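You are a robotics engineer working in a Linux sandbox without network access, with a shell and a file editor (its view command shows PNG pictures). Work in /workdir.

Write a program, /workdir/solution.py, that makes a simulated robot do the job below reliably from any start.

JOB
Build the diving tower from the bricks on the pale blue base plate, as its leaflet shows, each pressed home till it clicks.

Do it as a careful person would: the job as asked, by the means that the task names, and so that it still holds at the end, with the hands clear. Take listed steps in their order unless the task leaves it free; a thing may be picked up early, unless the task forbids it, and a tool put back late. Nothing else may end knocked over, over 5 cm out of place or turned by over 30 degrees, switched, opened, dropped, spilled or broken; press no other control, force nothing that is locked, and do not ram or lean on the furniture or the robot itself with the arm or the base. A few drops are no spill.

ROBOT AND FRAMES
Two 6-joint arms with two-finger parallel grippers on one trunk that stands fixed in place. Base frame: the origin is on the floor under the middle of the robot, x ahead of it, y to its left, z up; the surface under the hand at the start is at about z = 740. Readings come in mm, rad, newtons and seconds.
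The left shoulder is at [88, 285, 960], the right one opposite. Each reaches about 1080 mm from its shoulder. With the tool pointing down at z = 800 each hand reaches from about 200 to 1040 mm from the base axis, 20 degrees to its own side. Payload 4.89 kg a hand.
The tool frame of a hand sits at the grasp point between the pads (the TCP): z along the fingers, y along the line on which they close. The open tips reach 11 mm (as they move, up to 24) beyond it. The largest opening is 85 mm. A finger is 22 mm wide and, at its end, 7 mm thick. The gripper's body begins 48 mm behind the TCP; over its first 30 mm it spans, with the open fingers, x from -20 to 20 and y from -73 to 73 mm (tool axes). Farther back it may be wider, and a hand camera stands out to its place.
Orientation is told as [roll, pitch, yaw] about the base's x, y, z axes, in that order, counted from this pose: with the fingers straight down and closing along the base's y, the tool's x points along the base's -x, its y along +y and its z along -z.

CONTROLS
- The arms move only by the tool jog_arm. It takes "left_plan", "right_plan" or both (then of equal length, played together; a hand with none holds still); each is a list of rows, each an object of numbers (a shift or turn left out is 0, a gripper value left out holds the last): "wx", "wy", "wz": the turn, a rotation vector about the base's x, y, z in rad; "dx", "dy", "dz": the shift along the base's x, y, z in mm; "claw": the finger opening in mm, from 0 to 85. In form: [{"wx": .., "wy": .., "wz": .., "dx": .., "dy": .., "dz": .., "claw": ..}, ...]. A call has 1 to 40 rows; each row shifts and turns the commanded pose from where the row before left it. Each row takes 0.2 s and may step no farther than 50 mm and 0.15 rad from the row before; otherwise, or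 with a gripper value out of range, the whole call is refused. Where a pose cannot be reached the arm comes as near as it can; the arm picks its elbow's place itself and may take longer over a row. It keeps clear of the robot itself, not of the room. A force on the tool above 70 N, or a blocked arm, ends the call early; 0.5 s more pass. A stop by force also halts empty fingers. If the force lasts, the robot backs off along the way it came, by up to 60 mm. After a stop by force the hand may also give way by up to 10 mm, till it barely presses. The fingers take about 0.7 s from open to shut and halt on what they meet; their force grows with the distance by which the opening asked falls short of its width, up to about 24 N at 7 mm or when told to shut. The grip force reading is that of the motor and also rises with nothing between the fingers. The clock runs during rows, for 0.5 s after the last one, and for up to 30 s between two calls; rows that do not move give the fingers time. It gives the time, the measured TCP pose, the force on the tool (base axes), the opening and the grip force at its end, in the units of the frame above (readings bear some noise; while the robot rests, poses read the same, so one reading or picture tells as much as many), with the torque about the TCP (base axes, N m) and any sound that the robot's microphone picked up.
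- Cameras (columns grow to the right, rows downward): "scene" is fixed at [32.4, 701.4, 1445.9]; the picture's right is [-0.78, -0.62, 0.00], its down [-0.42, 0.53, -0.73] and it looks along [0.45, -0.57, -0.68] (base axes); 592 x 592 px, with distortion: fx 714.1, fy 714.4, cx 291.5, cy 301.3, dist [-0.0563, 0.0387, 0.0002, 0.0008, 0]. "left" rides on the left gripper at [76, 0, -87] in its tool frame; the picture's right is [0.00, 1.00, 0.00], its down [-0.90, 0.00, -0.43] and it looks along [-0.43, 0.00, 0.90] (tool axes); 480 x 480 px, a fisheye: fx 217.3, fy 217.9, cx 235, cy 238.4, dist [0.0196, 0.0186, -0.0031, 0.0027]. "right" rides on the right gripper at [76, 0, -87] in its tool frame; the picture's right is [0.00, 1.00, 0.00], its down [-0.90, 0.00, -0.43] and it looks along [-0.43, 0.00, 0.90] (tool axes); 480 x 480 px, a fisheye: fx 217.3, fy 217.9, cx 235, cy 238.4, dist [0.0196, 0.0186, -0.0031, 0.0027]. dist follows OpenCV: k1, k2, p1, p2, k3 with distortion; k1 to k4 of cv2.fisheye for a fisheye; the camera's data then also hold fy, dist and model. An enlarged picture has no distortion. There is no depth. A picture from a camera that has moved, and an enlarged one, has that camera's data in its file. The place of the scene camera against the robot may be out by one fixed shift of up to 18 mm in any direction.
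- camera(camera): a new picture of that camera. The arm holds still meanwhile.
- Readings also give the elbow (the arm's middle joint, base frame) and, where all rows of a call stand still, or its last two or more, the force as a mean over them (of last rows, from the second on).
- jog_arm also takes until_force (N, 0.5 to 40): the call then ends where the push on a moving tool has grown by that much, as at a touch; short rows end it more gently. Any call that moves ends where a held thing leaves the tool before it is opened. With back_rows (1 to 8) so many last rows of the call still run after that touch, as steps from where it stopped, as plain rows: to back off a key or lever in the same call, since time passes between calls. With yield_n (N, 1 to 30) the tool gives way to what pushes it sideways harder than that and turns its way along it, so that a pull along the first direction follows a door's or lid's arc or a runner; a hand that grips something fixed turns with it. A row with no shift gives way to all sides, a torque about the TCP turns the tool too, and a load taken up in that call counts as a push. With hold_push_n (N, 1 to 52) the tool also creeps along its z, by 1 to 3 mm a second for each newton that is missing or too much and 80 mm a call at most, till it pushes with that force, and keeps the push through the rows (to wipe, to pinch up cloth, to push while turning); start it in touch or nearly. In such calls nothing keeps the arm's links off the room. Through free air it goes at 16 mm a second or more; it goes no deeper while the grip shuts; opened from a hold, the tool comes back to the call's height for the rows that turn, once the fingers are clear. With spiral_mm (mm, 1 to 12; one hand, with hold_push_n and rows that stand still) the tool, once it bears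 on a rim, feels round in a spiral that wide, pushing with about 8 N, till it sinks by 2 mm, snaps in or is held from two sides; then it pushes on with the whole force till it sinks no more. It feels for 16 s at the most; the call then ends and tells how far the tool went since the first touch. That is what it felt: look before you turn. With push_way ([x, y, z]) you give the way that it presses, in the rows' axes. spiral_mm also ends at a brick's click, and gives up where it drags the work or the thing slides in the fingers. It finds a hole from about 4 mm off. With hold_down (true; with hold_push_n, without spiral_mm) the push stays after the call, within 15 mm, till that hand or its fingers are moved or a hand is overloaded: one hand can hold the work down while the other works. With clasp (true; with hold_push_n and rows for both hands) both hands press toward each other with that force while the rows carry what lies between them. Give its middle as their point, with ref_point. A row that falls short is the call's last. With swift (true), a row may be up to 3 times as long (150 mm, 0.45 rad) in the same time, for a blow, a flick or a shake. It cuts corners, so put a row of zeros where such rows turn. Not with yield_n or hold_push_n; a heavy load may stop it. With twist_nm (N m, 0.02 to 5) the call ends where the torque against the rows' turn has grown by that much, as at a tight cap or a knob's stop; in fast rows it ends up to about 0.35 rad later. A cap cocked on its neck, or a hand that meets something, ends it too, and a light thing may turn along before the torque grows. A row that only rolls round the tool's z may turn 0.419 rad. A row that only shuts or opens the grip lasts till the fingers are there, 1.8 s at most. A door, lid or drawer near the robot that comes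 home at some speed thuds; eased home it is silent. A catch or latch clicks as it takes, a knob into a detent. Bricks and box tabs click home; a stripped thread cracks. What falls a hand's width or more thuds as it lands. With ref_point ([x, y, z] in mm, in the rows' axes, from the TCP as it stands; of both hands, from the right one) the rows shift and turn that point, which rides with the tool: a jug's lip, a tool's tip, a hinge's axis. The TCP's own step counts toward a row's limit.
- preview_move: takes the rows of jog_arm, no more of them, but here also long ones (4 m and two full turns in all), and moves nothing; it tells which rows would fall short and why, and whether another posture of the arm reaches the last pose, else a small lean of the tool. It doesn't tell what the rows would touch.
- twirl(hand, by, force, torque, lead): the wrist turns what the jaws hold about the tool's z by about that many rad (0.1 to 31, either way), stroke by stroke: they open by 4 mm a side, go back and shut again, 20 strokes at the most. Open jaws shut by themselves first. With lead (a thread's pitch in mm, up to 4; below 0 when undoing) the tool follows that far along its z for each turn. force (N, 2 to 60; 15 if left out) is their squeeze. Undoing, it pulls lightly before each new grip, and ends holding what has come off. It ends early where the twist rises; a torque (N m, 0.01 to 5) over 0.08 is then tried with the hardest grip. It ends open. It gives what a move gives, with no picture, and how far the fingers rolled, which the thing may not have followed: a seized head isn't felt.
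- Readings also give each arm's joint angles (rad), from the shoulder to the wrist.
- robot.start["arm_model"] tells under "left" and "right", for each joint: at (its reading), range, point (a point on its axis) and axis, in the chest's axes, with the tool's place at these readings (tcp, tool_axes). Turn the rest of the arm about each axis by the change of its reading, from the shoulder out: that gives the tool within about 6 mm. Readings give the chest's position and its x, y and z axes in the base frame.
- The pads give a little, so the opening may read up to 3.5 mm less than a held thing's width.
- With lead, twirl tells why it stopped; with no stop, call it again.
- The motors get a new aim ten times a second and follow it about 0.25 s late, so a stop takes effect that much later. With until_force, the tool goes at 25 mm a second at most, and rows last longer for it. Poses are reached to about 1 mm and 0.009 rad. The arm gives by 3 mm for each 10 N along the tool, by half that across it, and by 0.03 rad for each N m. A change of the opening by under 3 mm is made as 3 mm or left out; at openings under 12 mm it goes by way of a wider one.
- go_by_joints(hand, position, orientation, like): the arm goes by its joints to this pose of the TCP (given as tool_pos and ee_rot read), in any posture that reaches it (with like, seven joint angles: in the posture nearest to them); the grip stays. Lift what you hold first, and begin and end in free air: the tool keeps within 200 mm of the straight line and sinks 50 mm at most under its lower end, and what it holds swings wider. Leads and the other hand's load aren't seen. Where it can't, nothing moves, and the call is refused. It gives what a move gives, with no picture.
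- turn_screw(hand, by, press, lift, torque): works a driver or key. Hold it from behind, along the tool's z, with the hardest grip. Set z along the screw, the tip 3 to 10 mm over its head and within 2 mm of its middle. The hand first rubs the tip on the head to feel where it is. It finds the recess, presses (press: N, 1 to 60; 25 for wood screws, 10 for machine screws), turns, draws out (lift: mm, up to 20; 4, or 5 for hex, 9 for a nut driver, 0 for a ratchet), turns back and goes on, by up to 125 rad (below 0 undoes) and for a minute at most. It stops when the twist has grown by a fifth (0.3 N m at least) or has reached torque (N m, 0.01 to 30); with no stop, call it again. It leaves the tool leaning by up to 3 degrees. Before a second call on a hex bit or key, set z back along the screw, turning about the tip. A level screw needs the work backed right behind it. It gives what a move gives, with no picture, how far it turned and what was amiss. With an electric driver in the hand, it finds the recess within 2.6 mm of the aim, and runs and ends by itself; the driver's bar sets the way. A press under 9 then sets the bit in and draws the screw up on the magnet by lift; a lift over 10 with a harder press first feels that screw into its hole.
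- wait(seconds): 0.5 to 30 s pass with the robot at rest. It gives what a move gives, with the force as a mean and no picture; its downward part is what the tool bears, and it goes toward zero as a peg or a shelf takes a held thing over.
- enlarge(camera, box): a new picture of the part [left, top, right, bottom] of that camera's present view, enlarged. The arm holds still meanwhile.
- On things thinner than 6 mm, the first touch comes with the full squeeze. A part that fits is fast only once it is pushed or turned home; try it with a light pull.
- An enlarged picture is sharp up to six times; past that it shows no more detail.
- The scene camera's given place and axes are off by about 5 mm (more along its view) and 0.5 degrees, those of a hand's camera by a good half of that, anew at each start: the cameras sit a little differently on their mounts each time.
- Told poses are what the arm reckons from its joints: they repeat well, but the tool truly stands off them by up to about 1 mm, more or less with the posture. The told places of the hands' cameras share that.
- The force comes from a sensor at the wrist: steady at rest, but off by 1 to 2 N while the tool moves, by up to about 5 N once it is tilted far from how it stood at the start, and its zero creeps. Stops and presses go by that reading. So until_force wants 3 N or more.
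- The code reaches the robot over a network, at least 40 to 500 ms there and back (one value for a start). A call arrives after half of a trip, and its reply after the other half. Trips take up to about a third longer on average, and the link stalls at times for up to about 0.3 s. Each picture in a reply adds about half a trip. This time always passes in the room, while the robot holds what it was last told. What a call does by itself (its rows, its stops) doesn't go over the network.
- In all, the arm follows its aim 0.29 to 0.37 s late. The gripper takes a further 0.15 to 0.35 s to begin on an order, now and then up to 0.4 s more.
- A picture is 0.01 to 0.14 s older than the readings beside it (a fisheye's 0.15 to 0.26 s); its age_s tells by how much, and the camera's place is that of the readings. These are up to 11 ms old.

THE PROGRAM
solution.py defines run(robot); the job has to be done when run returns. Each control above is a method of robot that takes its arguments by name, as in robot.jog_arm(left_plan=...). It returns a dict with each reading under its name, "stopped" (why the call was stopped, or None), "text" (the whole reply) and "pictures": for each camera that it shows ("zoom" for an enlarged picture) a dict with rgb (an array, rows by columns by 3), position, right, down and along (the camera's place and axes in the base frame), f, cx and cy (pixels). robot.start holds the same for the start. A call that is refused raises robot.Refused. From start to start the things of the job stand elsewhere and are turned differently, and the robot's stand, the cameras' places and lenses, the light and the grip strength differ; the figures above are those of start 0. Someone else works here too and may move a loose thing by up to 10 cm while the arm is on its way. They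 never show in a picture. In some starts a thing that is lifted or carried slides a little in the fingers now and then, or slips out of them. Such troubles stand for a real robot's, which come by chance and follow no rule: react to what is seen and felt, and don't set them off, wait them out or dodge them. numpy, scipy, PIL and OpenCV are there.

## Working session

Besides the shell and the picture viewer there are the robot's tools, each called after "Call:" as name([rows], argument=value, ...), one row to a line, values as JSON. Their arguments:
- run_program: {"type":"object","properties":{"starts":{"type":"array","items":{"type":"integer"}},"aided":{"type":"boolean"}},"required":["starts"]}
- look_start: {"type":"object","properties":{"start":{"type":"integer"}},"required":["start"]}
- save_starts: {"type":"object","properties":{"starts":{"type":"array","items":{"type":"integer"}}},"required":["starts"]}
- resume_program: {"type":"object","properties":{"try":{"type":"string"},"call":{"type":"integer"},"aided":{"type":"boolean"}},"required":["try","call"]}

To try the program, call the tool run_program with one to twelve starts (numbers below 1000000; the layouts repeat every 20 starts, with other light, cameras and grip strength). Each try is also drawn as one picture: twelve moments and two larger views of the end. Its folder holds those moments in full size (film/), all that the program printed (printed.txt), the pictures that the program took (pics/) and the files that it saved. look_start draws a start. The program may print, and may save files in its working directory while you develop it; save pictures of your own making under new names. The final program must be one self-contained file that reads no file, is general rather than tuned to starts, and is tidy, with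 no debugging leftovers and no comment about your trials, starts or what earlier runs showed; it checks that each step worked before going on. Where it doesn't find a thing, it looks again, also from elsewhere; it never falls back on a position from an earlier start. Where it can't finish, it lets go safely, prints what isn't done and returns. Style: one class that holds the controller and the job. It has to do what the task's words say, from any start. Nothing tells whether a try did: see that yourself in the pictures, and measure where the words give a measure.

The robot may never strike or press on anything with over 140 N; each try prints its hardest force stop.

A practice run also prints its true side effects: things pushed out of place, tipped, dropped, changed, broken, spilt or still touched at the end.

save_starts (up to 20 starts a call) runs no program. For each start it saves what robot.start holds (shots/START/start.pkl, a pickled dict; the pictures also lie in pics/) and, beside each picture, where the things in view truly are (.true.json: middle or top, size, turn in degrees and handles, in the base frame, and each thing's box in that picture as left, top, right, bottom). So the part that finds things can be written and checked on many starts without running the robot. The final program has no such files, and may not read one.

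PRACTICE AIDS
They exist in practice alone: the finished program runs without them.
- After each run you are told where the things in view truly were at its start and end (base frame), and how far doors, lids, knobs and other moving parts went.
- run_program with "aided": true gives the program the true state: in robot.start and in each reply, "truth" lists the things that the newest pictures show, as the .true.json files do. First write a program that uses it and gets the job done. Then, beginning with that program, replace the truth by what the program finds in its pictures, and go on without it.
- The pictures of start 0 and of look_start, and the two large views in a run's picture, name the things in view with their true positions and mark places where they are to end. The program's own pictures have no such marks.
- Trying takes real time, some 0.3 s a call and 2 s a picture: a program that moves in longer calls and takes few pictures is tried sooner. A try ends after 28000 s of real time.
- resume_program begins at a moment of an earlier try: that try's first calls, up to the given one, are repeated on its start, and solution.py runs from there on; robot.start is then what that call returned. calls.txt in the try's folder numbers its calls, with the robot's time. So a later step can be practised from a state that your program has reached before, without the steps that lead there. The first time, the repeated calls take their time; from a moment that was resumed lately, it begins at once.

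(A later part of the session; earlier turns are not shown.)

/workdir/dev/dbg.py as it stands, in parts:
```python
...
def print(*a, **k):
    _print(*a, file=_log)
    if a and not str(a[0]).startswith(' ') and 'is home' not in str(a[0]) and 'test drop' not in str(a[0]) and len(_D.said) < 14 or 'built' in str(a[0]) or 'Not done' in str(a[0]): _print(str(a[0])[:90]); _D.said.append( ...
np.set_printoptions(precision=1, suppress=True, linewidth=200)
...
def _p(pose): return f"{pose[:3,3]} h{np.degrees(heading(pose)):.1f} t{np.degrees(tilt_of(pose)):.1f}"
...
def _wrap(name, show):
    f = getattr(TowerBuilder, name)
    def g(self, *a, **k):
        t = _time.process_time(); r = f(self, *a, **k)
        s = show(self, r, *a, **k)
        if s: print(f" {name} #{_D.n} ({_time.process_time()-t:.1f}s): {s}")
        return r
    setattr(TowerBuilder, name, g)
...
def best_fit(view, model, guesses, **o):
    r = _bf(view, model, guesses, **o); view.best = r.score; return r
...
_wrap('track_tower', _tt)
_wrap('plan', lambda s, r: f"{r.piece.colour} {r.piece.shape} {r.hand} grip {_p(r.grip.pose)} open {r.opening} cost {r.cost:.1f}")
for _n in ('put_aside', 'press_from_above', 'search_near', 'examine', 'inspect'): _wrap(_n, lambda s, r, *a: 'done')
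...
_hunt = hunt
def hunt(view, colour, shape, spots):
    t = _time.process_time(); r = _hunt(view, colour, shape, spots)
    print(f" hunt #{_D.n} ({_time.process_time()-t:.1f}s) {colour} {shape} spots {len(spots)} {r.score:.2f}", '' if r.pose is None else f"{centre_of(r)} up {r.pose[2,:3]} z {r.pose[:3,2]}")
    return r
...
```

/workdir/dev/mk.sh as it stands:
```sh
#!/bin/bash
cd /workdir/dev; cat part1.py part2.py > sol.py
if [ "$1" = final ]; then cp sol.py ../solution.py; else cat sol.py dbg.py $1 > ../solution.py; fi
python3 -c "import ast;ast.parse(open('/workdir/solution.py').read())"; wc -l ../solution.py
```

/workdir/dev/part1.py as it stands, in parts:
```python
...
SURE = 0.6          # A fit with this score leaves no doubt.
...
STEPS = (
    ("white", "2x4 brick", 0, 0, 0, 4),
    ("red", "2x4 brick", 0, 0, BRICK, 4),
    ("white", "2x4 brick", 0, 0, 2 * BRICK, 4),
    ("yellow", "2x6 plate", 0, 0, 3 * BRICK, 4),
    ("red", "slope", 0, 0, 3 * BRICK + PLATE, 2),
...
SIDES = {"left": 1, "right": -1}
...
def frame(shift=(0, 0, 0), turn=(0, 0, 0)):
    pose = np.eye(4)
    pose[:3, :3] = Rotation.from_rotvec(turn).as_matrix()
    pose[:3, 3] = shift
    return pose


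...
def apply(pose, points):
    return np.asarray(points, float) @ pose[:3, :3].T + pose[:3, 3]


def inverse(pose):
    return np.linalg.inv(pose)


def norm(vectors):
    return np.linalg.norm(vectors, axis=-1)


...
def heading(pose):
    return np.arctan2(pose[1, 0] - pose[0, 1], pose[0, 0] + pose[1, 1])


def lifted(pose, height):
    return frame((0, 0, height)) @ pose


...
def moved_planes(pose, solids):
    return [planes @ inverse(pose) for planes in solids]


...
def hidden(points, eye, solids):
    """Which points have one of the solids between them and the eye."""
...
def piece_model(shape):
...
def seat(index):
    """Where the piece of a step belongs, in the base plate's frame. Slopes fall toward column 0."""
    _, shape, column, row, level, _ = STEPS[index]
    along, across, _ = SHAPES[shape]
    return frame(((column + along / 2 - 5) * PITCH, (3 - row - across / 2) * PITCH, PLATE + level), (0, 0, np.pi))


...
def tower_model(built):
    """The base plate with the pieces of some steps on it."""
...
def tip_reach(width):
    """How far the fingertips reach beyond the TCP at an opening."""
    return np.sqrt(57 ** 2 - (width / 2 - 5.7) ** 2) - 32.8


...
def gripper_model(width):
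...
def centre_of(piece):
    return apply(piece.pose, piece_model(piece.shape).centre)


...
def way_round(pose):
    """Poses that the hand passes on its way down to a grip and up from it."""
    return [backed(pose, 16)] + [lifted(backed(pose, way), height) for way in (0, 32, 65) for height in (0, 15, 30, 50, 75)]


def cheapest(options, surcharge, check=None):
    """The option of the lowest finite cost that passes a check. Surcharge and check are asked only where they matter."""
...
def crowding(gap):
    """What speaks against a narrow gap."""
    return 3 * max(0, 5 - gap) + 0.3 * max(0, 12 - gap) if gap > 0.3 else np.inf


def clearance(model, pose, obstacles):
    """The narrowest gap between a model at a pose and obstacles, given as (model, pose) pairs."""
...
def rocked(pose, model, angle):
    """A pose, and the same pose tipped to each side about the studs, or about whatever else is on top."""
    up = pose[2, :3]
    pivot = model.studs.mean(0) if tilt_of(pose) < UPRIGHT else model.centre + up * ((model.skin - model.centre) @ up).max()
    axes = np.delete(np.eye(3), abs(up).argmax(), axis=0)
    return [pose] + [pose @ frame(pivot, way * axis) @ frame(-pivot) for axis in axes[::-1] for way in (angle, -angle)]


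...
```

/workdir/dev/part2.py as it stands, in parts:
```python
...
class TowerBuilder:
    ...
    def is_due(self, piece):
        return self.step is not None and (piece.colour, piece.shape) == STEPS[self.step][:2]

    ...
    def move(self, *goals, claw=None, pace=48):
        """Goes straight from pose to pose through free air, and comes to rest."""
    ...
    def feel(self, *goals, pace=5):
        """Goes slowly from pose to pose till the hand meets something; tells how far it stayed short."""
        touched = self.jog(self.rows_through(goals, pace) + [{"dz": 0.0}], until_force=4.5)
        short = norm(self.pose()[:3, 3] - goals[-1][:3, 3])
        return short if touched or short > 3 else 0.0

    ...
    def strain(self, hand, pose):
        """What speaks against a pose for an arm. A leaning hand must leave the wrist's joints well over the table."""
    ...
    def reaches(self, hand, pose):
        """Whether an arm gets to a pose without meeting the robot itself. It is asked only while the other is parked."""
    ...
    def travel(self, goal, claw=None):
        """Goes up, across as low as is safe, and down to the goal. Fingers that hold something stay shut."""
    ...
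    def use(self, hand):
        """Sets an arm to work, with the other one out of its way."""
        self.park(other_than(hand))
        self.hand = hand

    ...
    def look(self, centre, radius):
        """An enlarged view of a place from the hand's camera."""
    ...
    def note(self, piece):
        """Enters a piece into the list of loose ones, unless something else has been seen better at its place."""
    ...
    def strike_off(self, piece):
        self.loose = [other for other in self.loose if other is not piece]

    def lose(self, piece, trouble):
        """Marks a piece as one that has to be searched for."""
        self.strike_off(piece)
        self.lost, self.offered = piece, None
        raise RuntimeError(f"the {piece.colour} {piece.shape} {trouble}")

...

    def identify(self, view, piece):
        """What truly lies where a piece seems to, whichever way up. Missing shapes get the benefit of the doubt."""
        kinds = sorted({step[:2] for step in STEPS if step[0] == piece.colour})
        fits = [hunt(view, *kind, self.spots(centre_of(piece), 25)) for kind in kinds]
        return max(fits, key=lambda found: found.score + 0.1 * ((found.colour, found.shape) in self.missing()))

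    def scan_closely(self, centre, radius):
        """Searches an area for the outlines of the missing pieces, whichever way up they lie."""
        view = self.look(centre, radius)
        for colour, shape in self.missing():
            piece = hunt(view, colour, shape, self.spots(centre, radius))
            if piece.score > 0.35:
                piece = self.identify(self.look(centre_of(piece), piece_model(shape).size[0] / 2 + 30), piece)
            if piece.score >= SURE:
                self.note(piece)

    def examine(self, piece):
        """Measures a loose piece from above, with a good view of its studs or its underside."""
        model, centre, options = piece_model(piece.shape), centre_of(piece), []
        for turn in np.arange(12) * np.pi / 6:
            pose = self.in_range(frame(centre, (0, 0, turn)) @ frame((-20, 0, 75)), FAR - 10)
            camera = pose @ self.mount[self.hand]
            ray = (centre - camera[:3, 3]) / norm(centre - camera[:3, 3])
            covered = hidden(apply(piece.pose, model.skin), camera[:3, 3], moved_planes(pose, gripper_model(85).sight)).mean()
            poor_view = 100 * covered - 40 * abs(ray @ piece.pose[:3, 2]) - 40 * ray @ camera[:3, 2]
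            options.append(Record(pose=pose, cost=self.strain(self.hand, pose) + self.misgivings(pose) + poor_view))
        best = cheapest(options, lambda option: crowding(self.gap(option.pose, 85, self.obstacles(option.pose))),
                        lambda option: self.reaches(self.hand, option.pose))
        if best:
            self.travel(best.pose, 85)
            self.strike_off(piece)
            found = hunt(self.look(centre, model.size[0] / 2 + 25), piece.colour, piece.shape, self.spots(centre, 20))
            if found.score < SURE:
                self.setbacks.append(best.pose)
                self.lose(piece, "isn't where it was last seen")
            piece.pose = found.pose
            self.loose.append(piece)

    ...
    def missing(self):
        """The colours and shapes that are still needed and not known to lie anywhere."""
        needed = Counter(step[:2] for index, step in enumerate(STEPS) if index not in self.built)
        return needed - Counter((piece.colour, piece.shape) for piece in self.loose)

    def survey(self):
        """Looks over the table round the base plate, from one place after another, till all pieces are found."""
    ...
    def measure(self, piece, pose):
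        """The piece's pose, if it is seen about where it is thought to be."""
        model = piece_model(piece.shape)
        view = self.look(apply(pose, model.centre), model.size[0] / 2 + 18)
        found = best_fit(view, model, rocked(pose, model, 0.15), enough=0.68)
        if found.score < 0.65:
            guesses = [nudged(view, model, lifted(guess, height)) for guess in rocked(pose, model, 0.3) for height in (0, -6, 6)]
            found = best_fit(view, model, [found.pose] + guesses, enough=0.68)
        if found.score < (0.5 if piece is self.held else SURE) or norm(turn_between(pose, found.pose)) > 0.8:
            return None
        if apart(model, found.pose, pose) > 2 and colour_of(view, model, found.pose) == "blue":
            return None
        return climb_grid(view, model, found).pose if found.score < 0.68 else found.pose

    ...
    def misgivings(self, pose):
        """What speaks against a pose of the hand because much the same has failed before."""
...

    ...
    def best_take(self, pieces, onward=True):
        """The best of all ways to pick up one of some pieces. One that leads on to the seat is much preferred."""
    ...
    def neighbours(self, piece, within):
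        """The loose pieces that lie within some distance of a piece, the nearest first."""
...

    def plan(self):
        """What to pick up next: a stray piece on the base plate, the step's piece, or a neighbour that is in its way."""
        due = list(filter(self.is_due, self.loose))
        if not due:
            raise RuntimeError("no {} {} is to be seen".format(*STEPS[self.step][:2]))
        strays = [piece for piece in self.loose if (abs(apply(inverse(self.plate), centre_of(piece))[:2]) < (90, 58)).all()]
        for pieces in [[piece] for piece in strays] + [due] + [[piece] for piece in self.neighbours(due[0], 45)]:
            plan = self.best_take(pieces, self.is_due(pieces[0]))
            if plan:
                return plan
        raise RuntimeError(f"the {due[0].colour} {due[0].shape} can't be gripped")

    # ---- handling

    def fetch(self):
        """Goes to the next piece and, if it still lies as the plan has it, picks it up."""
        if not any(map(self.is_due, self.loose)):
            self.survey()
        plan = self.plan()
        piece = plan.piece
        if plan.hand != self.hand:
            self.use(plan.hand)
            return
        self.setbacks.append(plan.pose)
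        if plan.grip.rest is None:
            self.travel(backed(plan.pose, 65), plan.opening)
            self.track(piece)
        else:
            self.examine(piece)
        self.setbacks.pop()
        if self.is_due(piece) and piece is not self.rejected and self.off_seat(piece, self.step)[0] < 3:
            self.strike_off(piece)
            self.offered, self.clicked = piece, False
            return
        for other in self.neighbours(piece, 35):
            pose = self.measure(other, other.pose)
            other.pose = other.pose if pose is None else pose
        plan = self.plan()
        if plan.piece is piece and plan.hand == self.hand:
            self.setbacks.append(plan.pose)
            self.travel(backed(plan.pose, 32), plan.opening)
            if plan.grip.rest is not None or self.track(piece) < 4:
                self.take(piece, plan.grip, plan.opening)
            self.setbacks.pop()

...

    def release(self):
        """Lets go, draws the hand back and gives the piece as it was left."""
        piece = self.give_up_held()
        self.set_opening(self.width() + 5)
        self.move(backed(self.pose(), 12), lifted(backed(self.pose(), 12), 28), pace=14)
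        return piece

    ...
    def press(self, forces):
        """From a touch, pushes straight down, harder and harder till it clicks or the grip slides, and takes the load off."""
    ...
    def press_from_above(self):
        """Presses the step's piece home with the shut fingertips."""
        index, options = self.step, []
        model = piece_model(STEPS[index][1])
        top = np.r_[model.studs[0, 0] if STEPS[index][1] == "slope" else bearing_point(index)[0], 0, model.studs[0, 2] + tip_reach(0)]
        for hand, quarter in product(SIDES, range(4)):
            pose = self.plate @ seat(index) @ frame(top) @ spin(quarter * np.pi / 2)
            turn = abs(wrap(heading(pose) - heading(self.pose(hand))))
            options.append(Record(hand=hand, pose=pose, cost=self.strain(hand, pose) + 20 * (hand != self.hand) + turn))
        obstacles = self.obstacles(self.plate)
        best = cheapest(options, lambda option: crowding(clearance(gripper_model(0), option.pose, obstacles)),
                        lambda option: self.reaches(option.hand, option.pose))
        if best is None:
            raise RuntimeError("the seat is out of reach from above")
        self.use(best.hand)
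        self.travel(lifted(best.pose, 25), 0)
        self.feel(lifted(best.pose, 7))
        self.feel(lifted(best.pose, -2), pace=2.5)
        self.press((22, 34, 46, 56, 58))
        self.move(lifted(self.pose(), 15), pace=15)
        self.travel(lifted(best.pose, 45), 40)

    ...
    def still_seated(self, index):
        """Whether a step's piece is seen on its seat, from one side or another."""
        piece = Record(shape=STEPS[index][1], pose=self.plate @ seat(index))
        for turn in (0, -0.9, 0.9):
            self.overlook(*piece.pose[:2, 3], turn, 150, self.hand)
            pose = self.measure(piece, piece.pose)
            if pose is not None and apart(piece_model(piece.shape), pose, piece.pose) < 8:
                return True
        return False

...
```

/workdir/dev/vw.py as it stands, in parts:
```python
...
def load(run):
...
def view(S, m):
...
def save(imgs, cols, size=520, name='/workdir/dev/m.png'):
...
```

```bash
cd /workdir/dev; python3 - <<'E'
p2=open('part2.py').read()
def rep(a,b,n=1):
    global p2
    assert p2.count(a)==n,(a,p2.count(a)); p2=p2.replace(a,b)
rep('''    def identify(self, view, piece):''','''    def tower(self):
        """The solids of the base plate and of what is built on it."""
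        return moved_planes(self.plate, tower_model(self.built).body)

    def identify(self, view, piece):''')
rep("hunt(view, *kind, self.spots(centre_of(piece), 25))","hunt(view, *kind, self.spots(centre_of(piece), 25), self.tower())")
old=p2[p2.index("        for colour, shape in self.missing():\n            piece = hunt"):p2.index("    def examine(")]
rep(old,'''        for colour, shape in self.missing():
            spots = self.spots(centre, radius)
            for _ in range(2):
                guess = hunt(view, colour, shape, spots, self.tower())
                if guess.score < 0.35:
                    break
                piece = self.identify(self.look(centre_of(guess), piece_model(shape).size[0] / 2 + 30), guess)
                if piece.score >= SURE:
                    self.note(piece)
                    break
                spots = spots[norm((spots - centre_of(guess))[:, :2]) > 30]

''')
rep('''            found = hunt(self.look(centre, model.size[0] / 2 + 25), piece.colour, piece.shape, self.spots(centre, 20))
''','''            view = self.look(centre, model.size[0] / 2 + 25)
            found = hunt(view, piece.colour, piece.shape, self.spots(centre, 20), self.tower())
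''')
rep('''            covered = hidden(apply(piece.pose, model.skin), camera[:3, 3], moved_planes(pose, gripper_model(85).sight)).mean()
''','''            in_the_way = moved_planes(pose, gripper_model(85).sight) + self.tower()
            covered = hidden(apply(piece.pose, model.skin), camera[:3, 3], in_the_way).mean()
''')
rep('''        found = best_fit(view, model, rocked(pose, model, 0.15), enough=0.68)
''','''        if any(piece is other for other in self.loose):
            view.blockers += self.tower()
        found = best_fit(view, model, rocked(pose, model, 0.15), enough=0.68)
''')
old=p2[p2.index('        """What to pick up next'):p2.index("    # ---- handling")]
rep(old,'''        """What to pick up next: a stray piece on the base plate, the step's piece, or a neighbour that is in its way."""
        due = list(filter(self.is_due, self.loose))
        strays = [piece for piece in self.loose if (abs(apply(inverse(self.plate), centre_of(piece))[:2]) < (90, 58)).all()]
        choices = [[piece] for piece in strays] + [due] + [[piece] for piece in self.neighbours(due[0], 25)]
        return next(filter(None, (self.best_take(pieces, self.is_due(pieces[0])) for pieces in choices)), None)

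    def best_push(self, piece):
        """The best way to push a piece into the open with the shut fingertips."""
        model, centre = piece_model(piece.shape), centre_of(piece)
        obstacles = self.obstacles(piece.pose, piece) + [(piece_model("base plate"), self.plate)]

        def surcharge(option):
            shifts = [frame(share * option.way) for share in np.linspace(0, 1, 7)]
            gaps = [clearance(model, shift @ piece.pose, obstacles) for shift in shifts]
            if min(gaps) < min(gaps[0], 0) - 2:
                return np.inf
            path = [shift @ option.pose for shift in shifts] + way_round(option.pose)
            return crowding(min(clearance(gripper_model(0), pose, obstacles) for pose in path)) + 50 - gaps[-1]

        options = []
        for angle in heading(self.plate) + np.arange(16) * np.pi / 8:
            ahead = frame(centre, (0, 0, angle))
            behind, _, bottom = apply(inverse(ahead) @ piece.pose, model.skin).min(0)
            way = 60 * ahead[:3, 0]
            awkward = sum(min(self.strain(hand, frame(centre + way + (0, 0, 20))), 20) for hand in SIDES)
            for hand, aside, quarter in product(SIDES, (0, -8, 8), range(4)):
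                pose = ahead @ frame((behind - 15, aside, bottom + 3 + tip_reach(0)), (0, 0, quarter * np.pi / 2))
                cost = self.strain(hand, pose) + self.strain(hand, frame(way) @ pose) + self.misgivings(pose)
                options.append(Record(hand=hand, pose=pose, way=way, cost=cost + awkward + abs(aside)))
        return cheapest(options, surcharge, lambda option: self.reaches(option.hand, option.pose))

''')
rep('''            self.survey()
        plan = self.plan()
        piece = plan.piece
''','''            self.survey()
            return
        plan = self.plan()
        if plan is None:
            self.push_clear(next(filter(self.is_due, self.loose)))
            return
        piece = plan.piece
''')
rep("        if plan.piece is piece and plan.hand == self.hand:","        if plan and plan.piece is piece and plan.hand == self.hand:")
rep('''    def release(self):''','''    def push_clear(self, piece):
        """Takes a close look at a piece that seems beyond gripping and, if it is, pushes it into the open."""
        self.examine(piece)
        if self.plan():
            return
        push = self.best_push(piece)
        if push is None:
            self.lose(piece, "can be neither gripped nor pushed")
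        self.use(push.hand)
        self.setbacks.append(push.pose)
        self.travel(lifted(push.pose, 35), 0)
        if self.feel(push.pose) > 1.5:
            self.move(lifted(self.pose(), 2.5))
        self.feel(frame(push.way) @ self.pose())
        self.move(frame(-0.1 * push.way) @ self.pose(), lifted(self.pose(), 35), pace=15)
        self.strike_off(piece)
        self.lost = piece

    def release(self):''')
rep("self.press((22, 34, 46, 56, 58))","self.press((22, 34, 44, 51))")
rep("piece = Record(shape=STEPS[index][1], pose=self.plate @ seat(index))","piece = Record(colour=STEPS[index][0], shape=STEPS[index][1], pose=self.plate @ seat(index))")
open('part2.py','w').write(p2)
d=open('dbg.py').read()
d=d.replace("def hunt(view, colour, shape, spots):","def hunt(view, colour, shape, spots, bl):").replace("_hunt(view, colour, shape, spots)","_hunt(view, colour, shape, spots, bl)")
d=d.replace("_wrap('plan', lambda s, r: f","_wrap('best_push', lambda s, r, p: 'NONE' if r is None else f\"{r.hand} {_p(r.pose)} way {r.way} cost {r.cost:.1f}\")\n_wrap('plan', lambda s, r: 'NONE' if r is None else f")
d=d.replace("'is home' not in str(a[0])","'is home' not in ' '.join(map(str, a))").replace("_print(str(a[0])[:90])","_print(' '.join(map(str, a))[:90])")
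open('dbg.py','w').write(d)
E
./mk.sh x_drop.py; tail -n +1 /workdir/runs/017_start57/calls.txt | wc -l; grep -n "DROP 6" -B3 -A6 /workdir/runs/017_start57/log.txt | cut -c1-120; grep -n "DROP 9" -B2  /workdir/runs/017_start38/log.txt | cut -c1-120
```

```text
1664 ../solution.py
949
392-   jog 488 r n2  [ 670.9 -116.1  815.2] h-0.2 t0.4 F[-0.2  0.2 -0.6] w31.7  
393-   jog 490 r n7  [636.2 -37.  870.4] h-0.3 t33.0 F[ 0.8  0.1 -2.8] w31.7  
394-   jog 492 r n1  [636.2 -37.  870.4] h-0.3 t33.0 F[ 1.   0.  -2.4] w43.7  
395:DROP 6 yellow 2x6 plate tilt 0.6
396-Trying anew: the yellow 2x6 plate test drop.
397-  TRUTH [('white four bri', [630.0, 48.0, 764.0], -14.0, 0), ('red four brick', [614.0, -14.0, 764.0], 166.0, 0), ('
398-   jog 496 r n6  [627.5 -45.6 979.5] h0.0 t0.1 F[-0.4  0.2 -1. ] w84.7  
399- calibrate #121 (0.2s): right [-74.7  -0.3  92.3] 0.77
400- note #123 (0.0s): yellow 2x6 plate [600.  -45.8 748. ] h-14.6 t1.2 0.78
401- search_near #123 (0.7s): done
787-   jog 903 l n12  [425.6  80.6 850.6] h-45.9 t62.5 F[-0.5  0.4 -1. ] w31.6  
788-   jog 904 l n1  [425.5  80.6 850.6] h-45.9 t62.5 F[-0.4  0.3 -0.8] w43.2  
789:DROP 9 green slope tilt 1.1
```

Call:
run_program(starts=[57,38,58,59,60,61], aided=true)

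```text
start 57: the program ran to its end; ended at 1088 s after 727 calls; force stops 0; side effects: none; picture: runs/018_start57/film.png
truly, at the start (base frame, mm): light blue base plate middle [673.0, 4.0, 751.0], turned -14.0 degrees; white two-by-four brick middle [521.0, -276.0, 756.0], turned 9.0 degrees; red two-by-four brick middle [595.0, 122.0, 758.0], turned -3.0 degrees; white two-by-four brick middle [866.0, 75.0, 755.0], turned 168.0 degrees; yellow two-by-six building plate middle [541.0, 322.0, 745.0], turned -128.0 degrees; red two-by-two sloped brick middle [805.0, -22.0, 758.0], turned 48.0 degrees; red two-by-four brick middle [633.0, -304.0, 758.0], turned 5.0 degrees; yellow two-by-six building plate middle [515.0, 0.0, 745.0], turned -87.0 degrees; orange two-by-three building plate middle [804.0, -236.0, 751.0], turned 170.0 degrees; green two-by-two brick middle [819.0, 330.0, 752.0], turned 42.0 degrees; green two-by-two sloped brick middle [564.0, -114.0, 758.0], turned -83.0 degrees; tower staircase middle [825.0, -550.0, 775.0], turned -90.0 degrees; brick work board middle [690.0, -30.0, 743.0], turned -90.0 degrees; slide tower middle [825.0, -630.0, 781.0], turned -90.0 degrees
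truly, at the end (base frame, mm): light blue base plate middle [669.0, 2.0, 751.0], turned -15.0 degrees; white two-by-four brick middle [631.0, 46.0, 764.0], turned -15.0 degrees; red two-by-four brick middle [631.0, 45.0, 783.0], turned -15.0 degrees; white two-by-four brick middle [631.0, 45.0, 803.0], turned 165.0 degrees; yellow two-by-six building plate middle [646.0, 41.0, 815.0], turned 165.0 degrees; red two-by-two sloped brick middle [615.0, 49.0, 828.0], turned 165.0 degrees; red two-by-four brick middle [614.0, -16.0, 764.0], turned 165.0 degrees; yellow two-by-six building plate middle [630.0, -20.0, 777.0], turned -15.0 degrees; orange two-by-three building plate middle [715.0, -43.0, 758.0], turned 165.0 degrees; green two-by-two brick middle [739.0, 17.0, 764.0], turned 75.0 degrees; green two-by-two sloped brick middle [739.0, 17.0, 783.0], turned 165.0 degrees
DROP 0 white 2x4 brick tilt 0.3
DROP 1 red 2x4 brick tilt 0.8
DROP 2 white 2x4 brick tilt 0.8
DROP 3 yellow 2x6 plate tilt 0.9
DROP 6 yellow 2x6 plate tilt 0.6
DROP 7 orange 2x3 plate tilt 0.8
DROP 8 green 2x2 brick tilt 0.5
DROP 9 green slope tilt 0.7
The diving tower is built.

start 38: the program ran to its end; ended at 1376 s after 927 calls; force stops 0; side effects: none; picture: runs/018_start38/film.png
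truly, at the start (base frame, mm): light blue base plate middle [398.0, 138.0, 751.0], turned -80.0 degrees; white two-by-four brick middle [243.0, 151.0, 758.0], turned -72.0 degrees; red two-by-four brick middle [248.0, 276.0, 758.0], turned 76.0 degrees; white two-by-four brick middle [534.0, 244.0, 758.0], turned -86.0 degrees; yellow two-by-six building plate middle [383.0, 318.0, 751.0], turned 40.0 degrees; red two-by-two sloped brick middle [499.0, 33.0, 758.0], turned -153.0 degrees; red two-by-four brick middle [395.0, -36.0, 758.0], turned 151.0 degrees; yellow two-by-six building plate middle [227.0, -22.0, 750.0], turned 52.0 degrees; orange two-by-three building plate middle [529.0, -79.0, 751.0], turned 43.0 degrees; green two-by-two brick middle [282.0, 493.0, 752.0], turned -137.0 degrees; green two-by-two sloped brick middle [274.0, 81.0, 758.0], turned -45.0 degrees; diving tower leaflet middle [723.0, 171.0, 873.0], turned -104.0 degrees; brick work board middle [390.0, 120.0, 743.0], turned -90.0 degrees; tower staircase middle [525.0, -400.0, 775.0], turned -90.0 degrees
truly, at the end (base frame, mm): light blue base plate middle [395.0, 138.0, 751.0], turned -81.0 degrees; white two-by-four brick middle [420.0, 190.0, 764.0], turned -81.0 degrees; red two-by-four brick middle [420.0, 190.0, 783.0], turned -81.0 degrees; white two-by-four brick middle [420.0, 190.0, 803.0], turned 99.0 degrees; yellow two-by-six building plate middle [359.0, 165.0, 777.0], turned -81.0 degrees; red two-by-two sloped brick middle [417.0, 206.0, 828.0], turned 99.0 degrees; red two-by-four brick middle [356.0, 181.0, 764.0], turned 99.0 degrees; yellow two-by-six building plate middle [422.0, 174.0, 815.0], turned 99.0 degrees; orange two-by-three building plate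 middle [372.0, 78.0, 758.0], turned -81.0 degrees; green two-by-two brick middle [436.0, 80.0, 764.0], turned 99.0 degrees; green two-by-two sloped brick middle [436.0, 80.0, 783.0], turned 99.0 degrees
DROP 0 white 2x4 brick tilt 0.3
DROP 1 red 2x4 brick tilt 0.8
Trying anew: the white 2x4 brick isn't where it was last seen.
Trying anew: the white 2x4 brick isn't where it was last seen.
Trying anew: the white 2x4 brick isn't where it was last seen.
Trying anew: the white 2x4 brick isn't where it was last seen.
Trying anew: the left arm fell short of a pose.
DROP 2 red 2x4 brick tilt 0.6
Trying anew: the white 2x4 brick slipped out of the fingers.
Trying anew: the red 2x4 brick isn't where it was last seen.
DROP 6 yellow 2x6 plate tilt 0.8
DROP 7 orange 2x3 plate tilt 0.5
The diving tower is built.

start 58: the program ran to its end; ended at 2055 s after 1452 calls; force stops 0; side effects: none; picture: runs/018_start58/film.png
truly, at the start (base frame, mm): light blue base plate middle [398.0, 138.0, 751.0], turned -80.0 degrees; white two-by-four brick middle [243.0, 151.0, 758.0], turned -72.0 degrees; red two-by-four brick middle [248.0, 276.0, 758.0], turned 76.0 degrees; white two-by-four brick middle [534.0, 244.0, 758.0], turned -86.0 degrees; yellow two-by-six building plate middle [383.0, 318.0, 751.0], turned 40.0 degrees; red two-by-two sloped brick middle [499.0, 33.0, 758.0], turned -153.0 degrees; red two-by-four brick middle [395.0, -36.0, 758.0], turned 151.0 degrees; yellow two-by-six building plate middle [227.0, -22.0, 750.0], turned 52.0 degrees; orange two-by-three building plate middle [529.0, -79.0, 751.0], turned 43.0 degrees; green two-by-two brick middle [282.0, 493.0, 752.0], turned -137.0 degrees; green two-by-two sloped brick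 middle [274.0, 81.0, 758.0], turned -45.0 degrees; diving tower leaflet middle [723.0, 171.0, 873.0], turned -104.0 degrees; brick work board middle [390.0, 120.0, 743.0], turned -90.0 degrees; tower staircase middle [525.0, -400.0, 775.0], turned -90.0 degrees
truly, at the end (base frame, mm): light blue base plate middle [377.0, 50.0, 751.0], turned -136.0 degrees; white two-by-four brick middle [434.0, 61.0, 764.0], turned -136.0 degrees; red two-by-four brick middle [434.0, 61.0, 783.0], turned -136.0 degrees; white two-by-four brick middle [434.0, 61.0, 803.0], turned -136.0 degrees; yellow two-by-six building plate middle [378.0, 96.0, 777.0], turned -136.0 degrees; red two-by-two sloped brick middle [445.0, 72.0, 828.0], turned 44.0 degrees; red two-by-four brick middle [389.0, 107.0, 764.0], turned 44.0 degrees; yellow two-by-six building plate middle [422.0, 50.0, 815.0], turned 44.0 degrees; orange two-by-three building plate middle [315.0, 34.0, 758.0], turned -136.0 degrees; green two-by-two brick middle [354.0, -17.0, 764.0], turned 44.0 degrees; green two-by-two sloped brick middle [308.0, -13.0, 765.0], turned -150.0 degrees
DROP 0 white 2x4 brick tilt 0.5
DROP 1 red 2x4 brick tilt 0.9
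Trying anew: the white 2x4 brick slipped out of the fingers.
DROP 2 white 2x4 brick tilt 0.6
Trying anew: the white 2x4 brick slipped out of the fingers.
DROP 5 red 2x4 brick tilt 0.6
DROP 6 yellow 2x6 plate tilt 0.8
DROP 9 green slope tilt 0.4
Trying anew: the fingers met something beside the green slope.
Trying anew: the fingers met something beside the green slope.
Trying anew: the fingers met something beside the green slope.
Trying anew: the fingers met something beside the green slope.
Trying anew: the fingers met something beside the green slope.
Trying anew: the fingers met something beside the green slope.
Not done; still to be set on: green slope.

start 59: the program ran to its end; ended at 1077 s after 801 calls; force stops 0; side effects: none; picture: runs/018_start59/film.png
truly, at the start (base frame, mm): light blue base plate middle [401.0, -30.0, 751.0], turned -89.0 degrees; white two-by-four brick middle [214.0, -124.0, 755.0], turned -60.0 degrees; red two-by-four brick middle [220.0, 51.0, 756.0], turned 24.0 degrees; white two-by-four brick middle [534.0, 84.0, 758.0], turned 38.0 degrees; yellow two-by-six building plate middle [378.0, 334.0, 745.0], turned 148.0 degrees; red two-by-two sloped brick middle [571.0, -22.0, 752.0], turned -107.0 degrees; red two-by-four brick middle [292.0, -76.0, 758.0], turned -53.0 degrees; yellow two-by-six building plate middle [278.0, -230.0, 751.0], turned 45.0 degrees; orange two-by-three building plate middle [491.0, -303.0, 751.0], turned -89.0 degrees; green two-by-two brick middle [233.0, 271.0, 756.0], turned -168.0 degrees; green two-by-two sloped brick middle [435.0, -186.0, 758.0], turned 160.0 degrees; water chute middle [688.0, -617.0, 788.0], turned -90.0 degrees; tower staircase middle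 [525.0, -550.0, 775.0], turned -90.0 degrees; wooden parts holder middle [660.0, -625.0, 784.0], turned -90.0 degrees; beaded lane line middle [625.0, -625.0, 763.0], turned -90.0 degrees; slide tower middle [525.0, -630.0, 781.0], turned -90.0 degrees
truly, at the end (base frame, mm): light blue base plate middle [398.0, -25.0, 751.0], turned -89.0 degrees; white two-by-four brick middle [367.0, -74.0, 803.0], turned 91.0 degrees; red two-by-four brick middle [367.0, -74.0, 783.0], turned -89.0 degrees; white two-by-four brick middle [367.0, -74.0, 764.0], turned 91.0 degrees; yellow two-by-six building plate middle [431.0, -57.0, 777.0], turned -89.0 degrees; red two-by-two sloped brick middle [368.0, -90.0, 828.0], turned -89.0 degrees; red two-by-four brick middle [431.0, -73.0, 764.0], turned 91.0 degrees; yellow two-by-six building plate middle [367.0, -58.0, 815.0], turned -89.0 degrees; orange two-by-three building plate middle [403.0, 0.0, 769.0], turned -89.0 degrees; green two-by-two brick middle [233.0, 271.0, 756.0], turned -168.0 degrees; green two-by-two sloped brick middle [435.0, -186.0, 758.0], turned 160.0 degrees
DROP 1 red 2x4 brick tilt 0.5
DROP 7 orange 2x3 plate tilt 0.7
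Not done; still to be set on: orange 2x3 plate, green 2x2 brick, green slope.

start 60: the program ran to its end; ended at 790 s after 646 calls; force stops 0; side effects: none; picture: runs/018_start60/film.png
truly, at the start (base frame, mm): light blue base plate middle [442.0, 85.0, 751.0], turned 151.0 degrees; white two-by-four brick middle [301.0, 21.0, 758.0], turned -121.0 degrees; red two-by-four brick middle [455.0, 437.0, 752.0], turned 73.0 degrees; white two-by-four brick middle [611.0, 375.0, 752.0], turned 82.0 degrees; yellow two-by-six building plate middle [447.0, 311.0, 751.0], turned -90.0 degrees; red two-by-two sloped brick middle [602.0, 119.0, 756.0], turned 145.0 degrees; red two-by-four brick middle [367.0, -221.0, 758.0], turned 147.0 degrees; yellow two-by-six building plate middle [291.0, -110.0, 751.0], turned -102.0 degrees; orange two-by-three building plate middle [517.0, -226.0, 751.0], turned 92.0 degrees; green two-by-two brick middle [368.0, 221.0, 758.0], turned -180.0 degrees; green two-by-two sloped brick middle [405.0, -122.0, 758.0], turned 46.0 degrees; tower staircase middle [575.0, -450.0, 775.0], turned -90.0 degrees; diving tower leaflet middle [783.0, 61.0, 873.0], turned -90.0 degrees; brick work board middle [440.0, 70.0, 743.0], turned -90.0 degrees
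truly, at the end (base frame, mm): light blue base plate middle [436.0, 89.0, 751.0], turned 152.0 degrees; white two-by-four brick middle [463.0, 38.0, 764.0], turned 152.0 degrees; red two-by-four brick middle [493.0, 94.0, 764.0], turned -28.0 degrees; white two-by-four brick middle [463.0, 38.0, 803.0], turned -28.0 degrees; yellow two-by-six building plate middle [449.0, 45.0, 815.0], turned 152.0 degrees; red two-by-two sloped brick middle [477.0, 30.0, 828.0], turned -28.0 degrees; red two-by-four brick middle [463.0, 38.0, 783.0], turned 152.0 degrees; yellow two-by-six building plate middle [479.0, 101.0, 777.0], turned -28.0 degrees; orange two-by-three building plate middle [402.0, 143.0, 758.0], turned 152.0 degrees; green two-by-two brick middle [364.0, 91.0, 764.0], turned 152.0 degrees; green two-by-two sloped brick middle [364.0, 91.0, 783.0], turned -28.0 degrees
DROP 0 white 2x4 brick tilt 0.3
DROP 1 red 2x4 brick tilt 0.6
DROP 2 white 2x4 brick tilt 0.7
DROP 3 yellow 2x6 plate tilt 1.0
DROP 5 red 2x4 brick tilt 0.7
Trying anew: the yellow 2x6 plate slipped out of the fingers.
DROP 7 orange 2x3 plate tilt 0.4
Trying anew: the orange 2x3 plate slipped out of the fingers.
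Trying anew: the green slope slipped out of the fingers.
Trying anew: the green slope slipped out of the fingers.
The diving tower is built.

start 61: the program ran to its end; ended at 1770 s after 1247 calls; force stops 0; side effects: none; picture: runs/018_start61/film.png
truly, at the start (base frame, mm): light blue base plate middle [451.0, -30.0, 751.0], turned -89.0 degrees; white two-by-four brick middle [445.0, -240.0, 758.0], turned 164.0 degrees; red two-by-four brick middle [418.0, 336.0, 752.0], turned 171.0 degrees; white two-by-four brick middle [516.0, 275.0, 757.0], turned 84.0 degrees; yellow two-by-six building plate middle [341.0, 56.0, 751.0], turned -122.0 degrees; red two-by-two sloped brick middle [556.0, -1.0, 758.0], turned -15.0 degrees; red two-by-four brick middle [311.0, -251.0, 758.0], turned 9.0 degrees; yellow two-by-six building plate middle [284.0, -150.0, 750.0], turned -109.0 degrees; orange two-by-three building plate middle [558.0, -279.0, 751.0], turned 175.0 degrees; green two-by-two brick middle [463.0, 177.0, 758.0], turned -47.0 degrees; green two-by-two sloped brick middle [506.0, -401.0, 752.0], turned 33.0 degrees; tower staircase middle [575.0, -550.0, 775.0], turned -90.0 degrees; slide tower middle [575.0, -630.0, 781.0], turned -90.0 degrees; diving tower leaflet middle [767.0, 28.0, 873.0], turned -78.0 degrees; beaded lane line middle [675.0, -625.0, 763.0], turned -90.0 degrees; water chute middle [738.0, -617.0, 788.0], turned -90.0 degrees
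truly, at the end (base frame, mm): light blue base plate middle [452.0, -5.0, 751.0], turned -91.0 degrees; white two-by-four brick middle [485.0, 43.0, 764.0], turned -91.0 degrees; red two-by-four brick middle [421.0, 44.0, 764.0], turned -91.0 degrees; white two-by-four brick middle [484.0, 43.0, 803.0], turned 89.0 degrees; yellow two-by-six building plate middle [420.0, 28.0, 777.0], turned 89.0 degrees; red two-by-two sloped brick middle [484.0, 59.0, 828.0], turned 89.0 degrees; red two-by-four brick middle [484.0, 43.0, 783.0], turned -91.0 degrees; yellow two-by-six building plate middle [484.0, 27.0, 815.0], turned -91.0 degrees; orange two-by-three building plate middle [419.0, -60.0, 758.0], turned -91.0 degrees; green two-by-two brick middle [483.0, -69.0, 764.0], turned -91.0 degrees; green two-by-two sloped brick middle [483.0, -69.0, 783.0], turned 89.0 degrees
DROP 0 white 2x4 brick tilt 0.5
DROP 4 red slope tilt 1.0
DROP 5 red 2x4 brick tilt 0.9
Trying anew: the right arm fell short of a pose.
Trying anew: the red 2x4 brick slipped out of the fingers.
DROP 7 orange 2x3 plate tilt 0.7
Trying anew: the fingers didn't close on the orange 2x3 plate.
Trying anew: the fingers met something beside the orange 2x3 plate.
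Trying anew: the fingers didn't close on the orange 2x3 plate.
Trying anew: the fingers didn't close on the orange 2x3 plate.
Trying anew: the fingers didn't close on the orange 2x3 plate.
Trying anew: the fingers didn't close on the orange 2x3 plate.
Trying anew: the fingers didn't close on the orange 2x3 plate.
Trying anew: the fingers didn't close on the orange 2x3 plate.
The diving tower is built.
```

```bash
cd /workdir/runs; grep -v "^   jog\|calibrate\|survey\|TRUTH" 018_start58/log.txt | awk '/DROP 9/{f=1} f' | cut -c1-150 | head -44; echo; grep -v "^   jog\|calibrate\|survey\|TRUTH" 018_start59/log.txt | awk '/DROP 7/{f=1} f' | cut -c1-150 | head -24
```

```text
DROP 9 green slope tilt 0.4
Trying anew: the green slope test drop.
 hunt #317 (3.5s) green slope spots 10933 0.70 [430.2  81.3 767. ] up [-0.1 -0.  -1. ] z [ 0.   0.1 -1. ]
 hunt #318 (2.2s) green 2x2 brick spots 543 0.75 [429.4  80.7 769.7] up [ 0.  0. -1.] z [ 0.  0. -1.]
 hunt #318 (3.7s) green slope spots 543 0.85 [429.3  80.6 770. ] up [-0. -0. -1.] z [ 0.  0. -1.]
 note #318 (0.0s): green slope [429.2  80.5 779.6] h62.2 t179.4 0.85
 search_near #318 (9.8s): done
 plan #318 (1.5s): green slope left grip [ 17.5   0.  -13.9] h0.0 t128.4 open 45.5 cost 247.9
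 hunt #319 (3.2s) green slope spots 330 0.86 [427.9  81.3 770.4] up [-0.  0. -1.] z [ 0.  0. -1.]
 examine #319 (3.3s): done
 plan #319 (1.5s): green slope left grip [ 17.    0.  -14.2] h0.0 t129.6 open 45.5 cost 247.5
 put_aside #319 (1.8s): done
 hunt #332 (3.6s) green slope spots 10416 0.55 [356.  -16.8 759.6] up [ 0. -0. -1.] z [ 0. -0. -1.]
 hunt #333 (1.5s) green 2x2 brick spots 400 0.85 [355.3 -16.6 762.2] up [-0.  0.  1.] z [-0.  0.  1.]
 hunt #333 (3.6s) green slope spots 400 0.66 [355.4 -16.7 761.8] up [ 0. -0.  1.] z [-0.  0.  1.]
 note #333 (0.0s): green 2x2 brick [355.4 -16.7 752.6] h-135.5 t0.6 0.85
 hunt #334 (3.1s) green slope spots 9890 0.60 [314.6 -13.9 755.8] up [-0.2  1.   0.2] z [0.8 0.5 0.2]
 hunt #335 (2.4s) green 2x2 brick spots 395 0.47 [299.6 -19.5 760.4] up [ 0.   1.  -0.1] z [-0.9 -0.5 -0.1]
 hunt #335 (4.1s) green slope spots 395 0.74 [305.4 -16.1 763.1] up [1.  0.  0.2] z [0.9 0.5 0.2]
 note #335 (0.0s): green slope [297.2 -20.8 761.5] h-152.5 t80.4 0.74
 search_near #335 (20.1s): done
 plan #335 (0.5s): green slope left grip [10.9  0.  25.1] h0.0 t50.4 open 45.5 cost 138.4
 hunt #336 (3.8s) green slope spots 256 0.86 [306.  -14.8 764.1] up [0.9 0.  0.4] z [0.8 0.5 0.4]
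 examine #336 (3.9s): done
 measure #337 (0.0s): green 2x2 brick 0.86 [353.9 -17.2 752.4] h-135.5 t0.7 moved 1.67
 plan #337 (0.6s): green slope left grip [ 8.1  0.  22.6] h0.0 t61.4 open 45.5 cost 131.3
Trying anew: the fingers met something beside the green slope.
 plan #337 (0.5s): green slope left grip [ 8.1  0.  22.6] h0.0 t61.4 open 45.5 cost 151.3
 hunt #338 (3.8s) green slope spots 256 0.86 [305.8 -14.7 763.7] up [ 0.9 -0.   0.4] z [0.8 0.5 0.4]
 examine #338 (3.9s): done
 measure #339 (0.0s): green 2x2 brick 0.86 [353.5 -17.2 752.4] h-135.5 t0.7 moved 0.39
 plan #339 (0.3s): green slope left grip [ 8.1  0.  22.6] h0.0 t61.4 open 45.5 cost 152.2
Trying anew: the fingers met something beside the green slope.
 plan #339 (0.3s): green slope left grip [ 8.1  0.  22.6] h0.0 t61.4 open 45.5 cost 172.2
 hunt #340 (4.0s) green slope spots 256 0.86 [306. -15. 764.] up [0.9 0.  0.4] z [0.8 0.5 0.4]
 examine #340 (4.0s): done
 measure #341 (0.0s): green 2x2 brick 0.86 [353.9 -17.5 753. ] h-135.6 t0.8 moved 0.83
 plan #341 (0.3s): green slope left grip [ 8.1  0.  22.6] h0.0 t61.4 open 45.5 cost 170.9
Trying anew: the fingers met something beside the green slope.
 plan #341 (0.3s): green slope left grip [ 8.1  0.  22.6] h0.0 t61.4 open 45.5 cost 190.9
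 hunt #342 (4.0s) green slope spots 256 0.86 [305.8 -14.6 763.8] up [ 0.9 -0.   0.4] z [0.8 0.5 0.4]
 examine #342 (4.0s): done
 measure #343 (0.0s): green 2x2 brick 0.87 [353.6 -17.1 752.5] h-135.5 t0.8 moved 0.78
 plan #343 (0.3s): green slope left grip [ 8.1  0.  22.6] h0.0 t61.4 open 45.5 cost 191.3

DROP 7 orange 2x3 plate tilt 0.7
Trying anew: the orange 2x3 plate test drop.
 hunt #167 (1.6s) orange 2x3 plate spots 10775 0.35 [407.   -0.2 772.9] up [-0.1 -0.1 -1. ] z [ 0.1  0.1 -1. ]
 hunt #168 (1.4s) orange 2x3 plate spots 470 0.38 [399.8   0.3 759.3] up [0.1 0.3 0.9] z [ 0.3 -0.1  0.9]
 hunt #168 (1.6s) orange 2x3 plate spots 10248 0.00 
 hunt #169 (1.4s) orange 2x3 plate spots 10652 0.28 [405.1  -0.1 765.5] up [-0.   0.3 -1. ] z [ 0.3 -0.  -1. ]
 hunt #170 (1.2s) orange 2x3 plate spots 10566 0.42 [397.   -0.6 766.9] up [ 0.  -0.1  1. ] z [-0.1 -0.   1. ]
 hunt #171 (1.3s) orange 2x3 plate spots 471 0.39 [399.3   0.1 761.4] up [0.1 0.3 0.9] z [ 0.3 -0.1  0.9]
 hunt #171 (0.7s) orange 2x3 plate spots 10045 0.00 
 hunt #172 (1.5s) orange 2x3 plate spots 10492 0.24 [404.9 -10.  770.1] up [-0.  -0.3 -1. ] z [-0.3 -0.  -1. ]
 hunt #173 (1.1s) orange 2x3 plate spots 10419 0.43 [396.9  -0.4 767.2] up [-0.   0.1  1. ] z [-0.1 -0.1  1. ]
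 hunt #174 (1.5s) orange 2x3 plate spots 470 0.36 [396.6  -0.6 771.3] up [-0.1 -0.2  1. ] z [ 0.2 -0.1  1. ]
 hunt #174 (0.7s) orange 2x3 plate spots 9899 0.16 [404.3 -29.2 758. ] up [0.2 0.  1. ] z [-0.  -0.2  1. ]
 hunt #186 (1.2s) orange 2x3 plate spots 10775 0.35 [396.   -0.5 766. ] up [ 0.   0.1 -1. ] z [ 0.1  0.  -1. ]
 hunt #187 (1.0s) orange 2x3 plate spots 473 0.27 [399.   -0.  763.9] up [ 0.  0. -1.] z [ 0.  0. -1.]
 hunt #187 (1.5s) orange 2x3 plate spots 10255 0.28 [373.7 -74.5 837.6] up [-0.3 -0.   1. ] z [0.3 0.  1. ]
 hunt #188 (1.4s) orange 2x3 plate spots 10652 0.33 [387.7  -8.9 768.7] up [-0.2 -0.   1. ] z [-0.2 -0.   1. ]
 hunt #189 (0.8s) orange 2x3 plate spots 10566 0.29 [417.2  -7.8 763. ] up [ 0.3 -0.   1. ] z [ 0.3 -0.   1. ]
 hunt #190 (1.0s) orange 2x3 plate spots 10492 0.43 [395.   -1.5 773.3] up [-0.  -0.2  1. ] z [-0.2  0.   1. ]
 hunt #191 (1.4s) orange 2x3 plate spots 474 0.31 [396.6  -8.9 763.5] up [-0.  -0.1 -1. ] z [ 0.1  0.  -1. ]
 hunt #191 (1.3s) orange 2x3 plate spots 9962 0.22 [418.5  28.4 760.9] up [-0.  -0.2  1. ] z [-0.  -0.2  1. ]
 hunt #192 (1.2s) orange 2x3 plate spots 10419 0.30 [396.3   0.3 761.7] up [0.  0.1 1. ] z [ 0.1 -0.   1. ]
 search_near #192 (31.7s): done
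 hunt #213 (0.8s) orange 2x3 plate spots 17424 0.25 [ 188.5 -438.7  751. ] up [-0.   0.2 -1. ] z [ 0.2 -0.  -1. ]
```

```bash
cd /workdir/runs; for s in 60 58; do grep -B4 "slipped out" 018_start$s/log.txt | cut -c1-200; done
```

```text
   jog 458 l n4 uf [478.5 101.7 831.8] h-28.0 t0.6 F[-0.5 -0.1  0.2] w31.6  
 measure #143 (0.0s): yellow 2x6 plate 0.73 [478.2 101.8 806.7] h151.8 t0.4 moved 0.73
 track_held #143 (0.0s): [ -0.1  -0.2 -25.1] h179.8 t0.3
 track_tower #144 (0.4s): 0.73 [434.5  87.9 746.3] h152.1 t0.4 OFF 0.31 -0.57 35.18 rot [-0.1 -0.1 -0.3] apart 0.94
Trying anew: the yellow 2x6 plate slipped out of the fingers.
--
 measure #168 (0.0s): orange 2x3 plate 0.80 [ 505.6 -204.2  780.2] h101.2 t0.5 moved 1.18
 track_held #168 (0.0s): [  1.3  -0.  -25.7] h-179.8 t0.5
   jog 552 l n2  [ 505.8 -203.3  814.6] h-79.0 t0.7 F[-0.7  0.1 -0.5] w31.6  
   jog 555 l n12  [397.9 142.5 867.7] h-28.0 t0.9 F[-0.6 -0.1 -0.2] w31.6  
Trying anew: the orange 2x3 plate slipped out of the fingers.
--
 measure #201 (0.0s): green slope 0.88 [ 404.3 -122.4  745.2] h46.0 t0.2 moved 0.38
   jog 650 l n8 uf [ 405.1 -121.8  777.6] h45.9 t0.6 F[-0.3  0.3  0.4] w45.2  
   jog 652 l n3 uf [ 404.  -122.5  773.1] h46.4 t0.2 F[-0.4  0.3  0.3] w45.2  
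   jog 653 l n1  [ 404.  -122.5  773.1] h46.4 t0.2 F[-0.6  0.5  0.6] w31.6  
Trying anew: the green slope slipped out of the fingers.
--
   jog 674 l n4  [ 412.1 -115.2  809.5] h47.8 t11.6 F[-0.1  1.5 -1. ] w31.6  
 measure #206 (0.0s): green slope 0.82 [ 406.2 -121.5  778.3] h47.9 t1.2 moved 2.20
 track_held #206 (0.0s): [ -2.2   0.1 -32.3] h0.2 t12.7
   jog 676 l n2  [ 412.3 -116.1  815.3] h47.8 t11.6 F[ 0.   1.1 -1.2] w31.6  
Trying anew: the green slope slipped out of the fingers.
   jog 350 l n3 uf [608.  234.3 767.2] h-26.1 t37.0 F[-0.4  2.2 -0.4] w77.2  
   jog 353 l n1  [607.9 234.2 767.4] h-26.2 t37.0 F[-0.5  2.  -0.1] w63.6  
   jog 354 l n4  [608.  234.  802.7] h-26.2 t37.0 F[-0.5  1.8 -0.4] w63.6  
   jog 357 l n2  [608.  234.1 814.5] h-26.2 t37.0 F[-0.5  1.5 -0.4] w63.6  
Trying anew: the white 2x4 brick slipped out of the fingers.
--
   jog 494 l n3 uf [486.3 240.5 769.7] h90.3 t59.5 F[ 3.2  0.6 -0.9] w78.4  
   jog 496 l n1  [486.3 240.6 769.7] h90.3 t59.6 F[2.6 0.4 3.1] w63.6  
   jog 498 l n4  [486.  240.9 804.9] h90.3 t59.5 F[ 2.9  0.5 -1.1] w63.6  
   jog 500 l n2  [486.2 240.2 826.3] h90.3 t59.5 F[ 3.2  0.5 -1.2] w63.6  
Trying anew: the white 2x4 brick slipped out of the fingers.
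```

```bash
cd /workdir/runs; awk '/examine #319/{f=1} f' 018_start58/log.txt | cut -c1-170 | head -18; cd ../dev;  cat > t17.py <<'E'
import vw, sol as S
V = vw.load('018_start58'); W = vw.load('018_start59')
print([x for x in W[171]['truth'] if 'orange' in x['name']])
vw.save([vw.view(S, V[n]).rgb for n in (317, 319, 320)] + [vw.view(S, W[n]).rgb for n in (167, 171, 191)], 3, 420)
E
python3 t17.py
```

```text
 examine #319 (3.3s): done
 plan #319 (1.5s): green slope left grip [ 17.    0.  -14.2] h0.0 t129.6 open 45.5 cost 247.5
   jog 1309 l n10  [414.7  39.9 814.9] h71.6 t52.0 F[-0.8  2.7 -0.5] w45.2  
   jog 1311 l n8 uf [420.8  59.7 797.1] h71.6 t52.0 F[-0.8  2.3 -0.9] w45.2  
   jog 1312 l n4 uf [422.6  65.1 793.1] h71.6 t51.9 F[-1.   2.  -0.8] w45.2  
   jog 1314 l n1  [422.6  65.1 793.1] h71.6 t52.0 F[-0.9  2.4 -0.8] w31.6  
   jog 1316 l n4  [422.3  65.4 828. ] h71.4 t52.4 F[-0.8  2.7 -2.2] w31.6  
   jog 1319 l n3  [422.1  65.1 876.9] h71.5 t52.4 F[-0.5  2.1 -2. ] w31.6  
   jog 1326 l n31  [284.4 -27.6 815.2] h-149.5 t58.3 F[-0.7  3.7 -1. ] w31.6  
   jog 1327 l n2 uf [284.4 -27.6 807.2] h-150.2 t58.1 F[-0.7  3.6 -0.4] w31.6  
   jog 1330 l n8 uf [284.7 -27.7 776. ] h-150.1 t57.7 F[-0.6  3.3 -0.5] w31.6  
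   jog 1331 l n8 uf [284.4 -27.8 772.6] h-149.5 t57.7 F[-0.7  3.1 -0.2] w31.6 TOUCH 
   jog 1333 l n1  [284.4 -27.8 772.6] h-149.5 t57.7 F[-0.8  3.6 -0.6] w36.8  
   jog 1334 l n5  [284.4 -27.8 772.6] h-149.5 t57.7 F[-0.9  3.5 -0.4] w36.8  
 put_aside #319 (1.8s): done
  TRUTH [('white four bri', [434.0, 61.0, 764.0], -136.0, 0), ('red four brick', [434.0, 61.0, 783.0], -136.0, 0), ('white four bri', [434.0, 61.0, 803.0], -136.0, 0), ('
   jog 1335 l n3  [284.1 -27.6 815.1] h-149.6 t57.7 F[-0.7  3.3 -0.9] w36.8  
   jog 1343 l n34  [307.4 -13.3 978.3] h-0.3 t0.1 F[ 0.3 -0.5  0.4] w84.8  
[{'name': 'orange two-by-three building plate', 'centre': [403.0, 0.0, 769.0], 'size': [48.0, 32.0, 11.0], 'yaw': -89.0, 'tilt': 60, 'foot_top_z': [753.0, 786.0]}]
```

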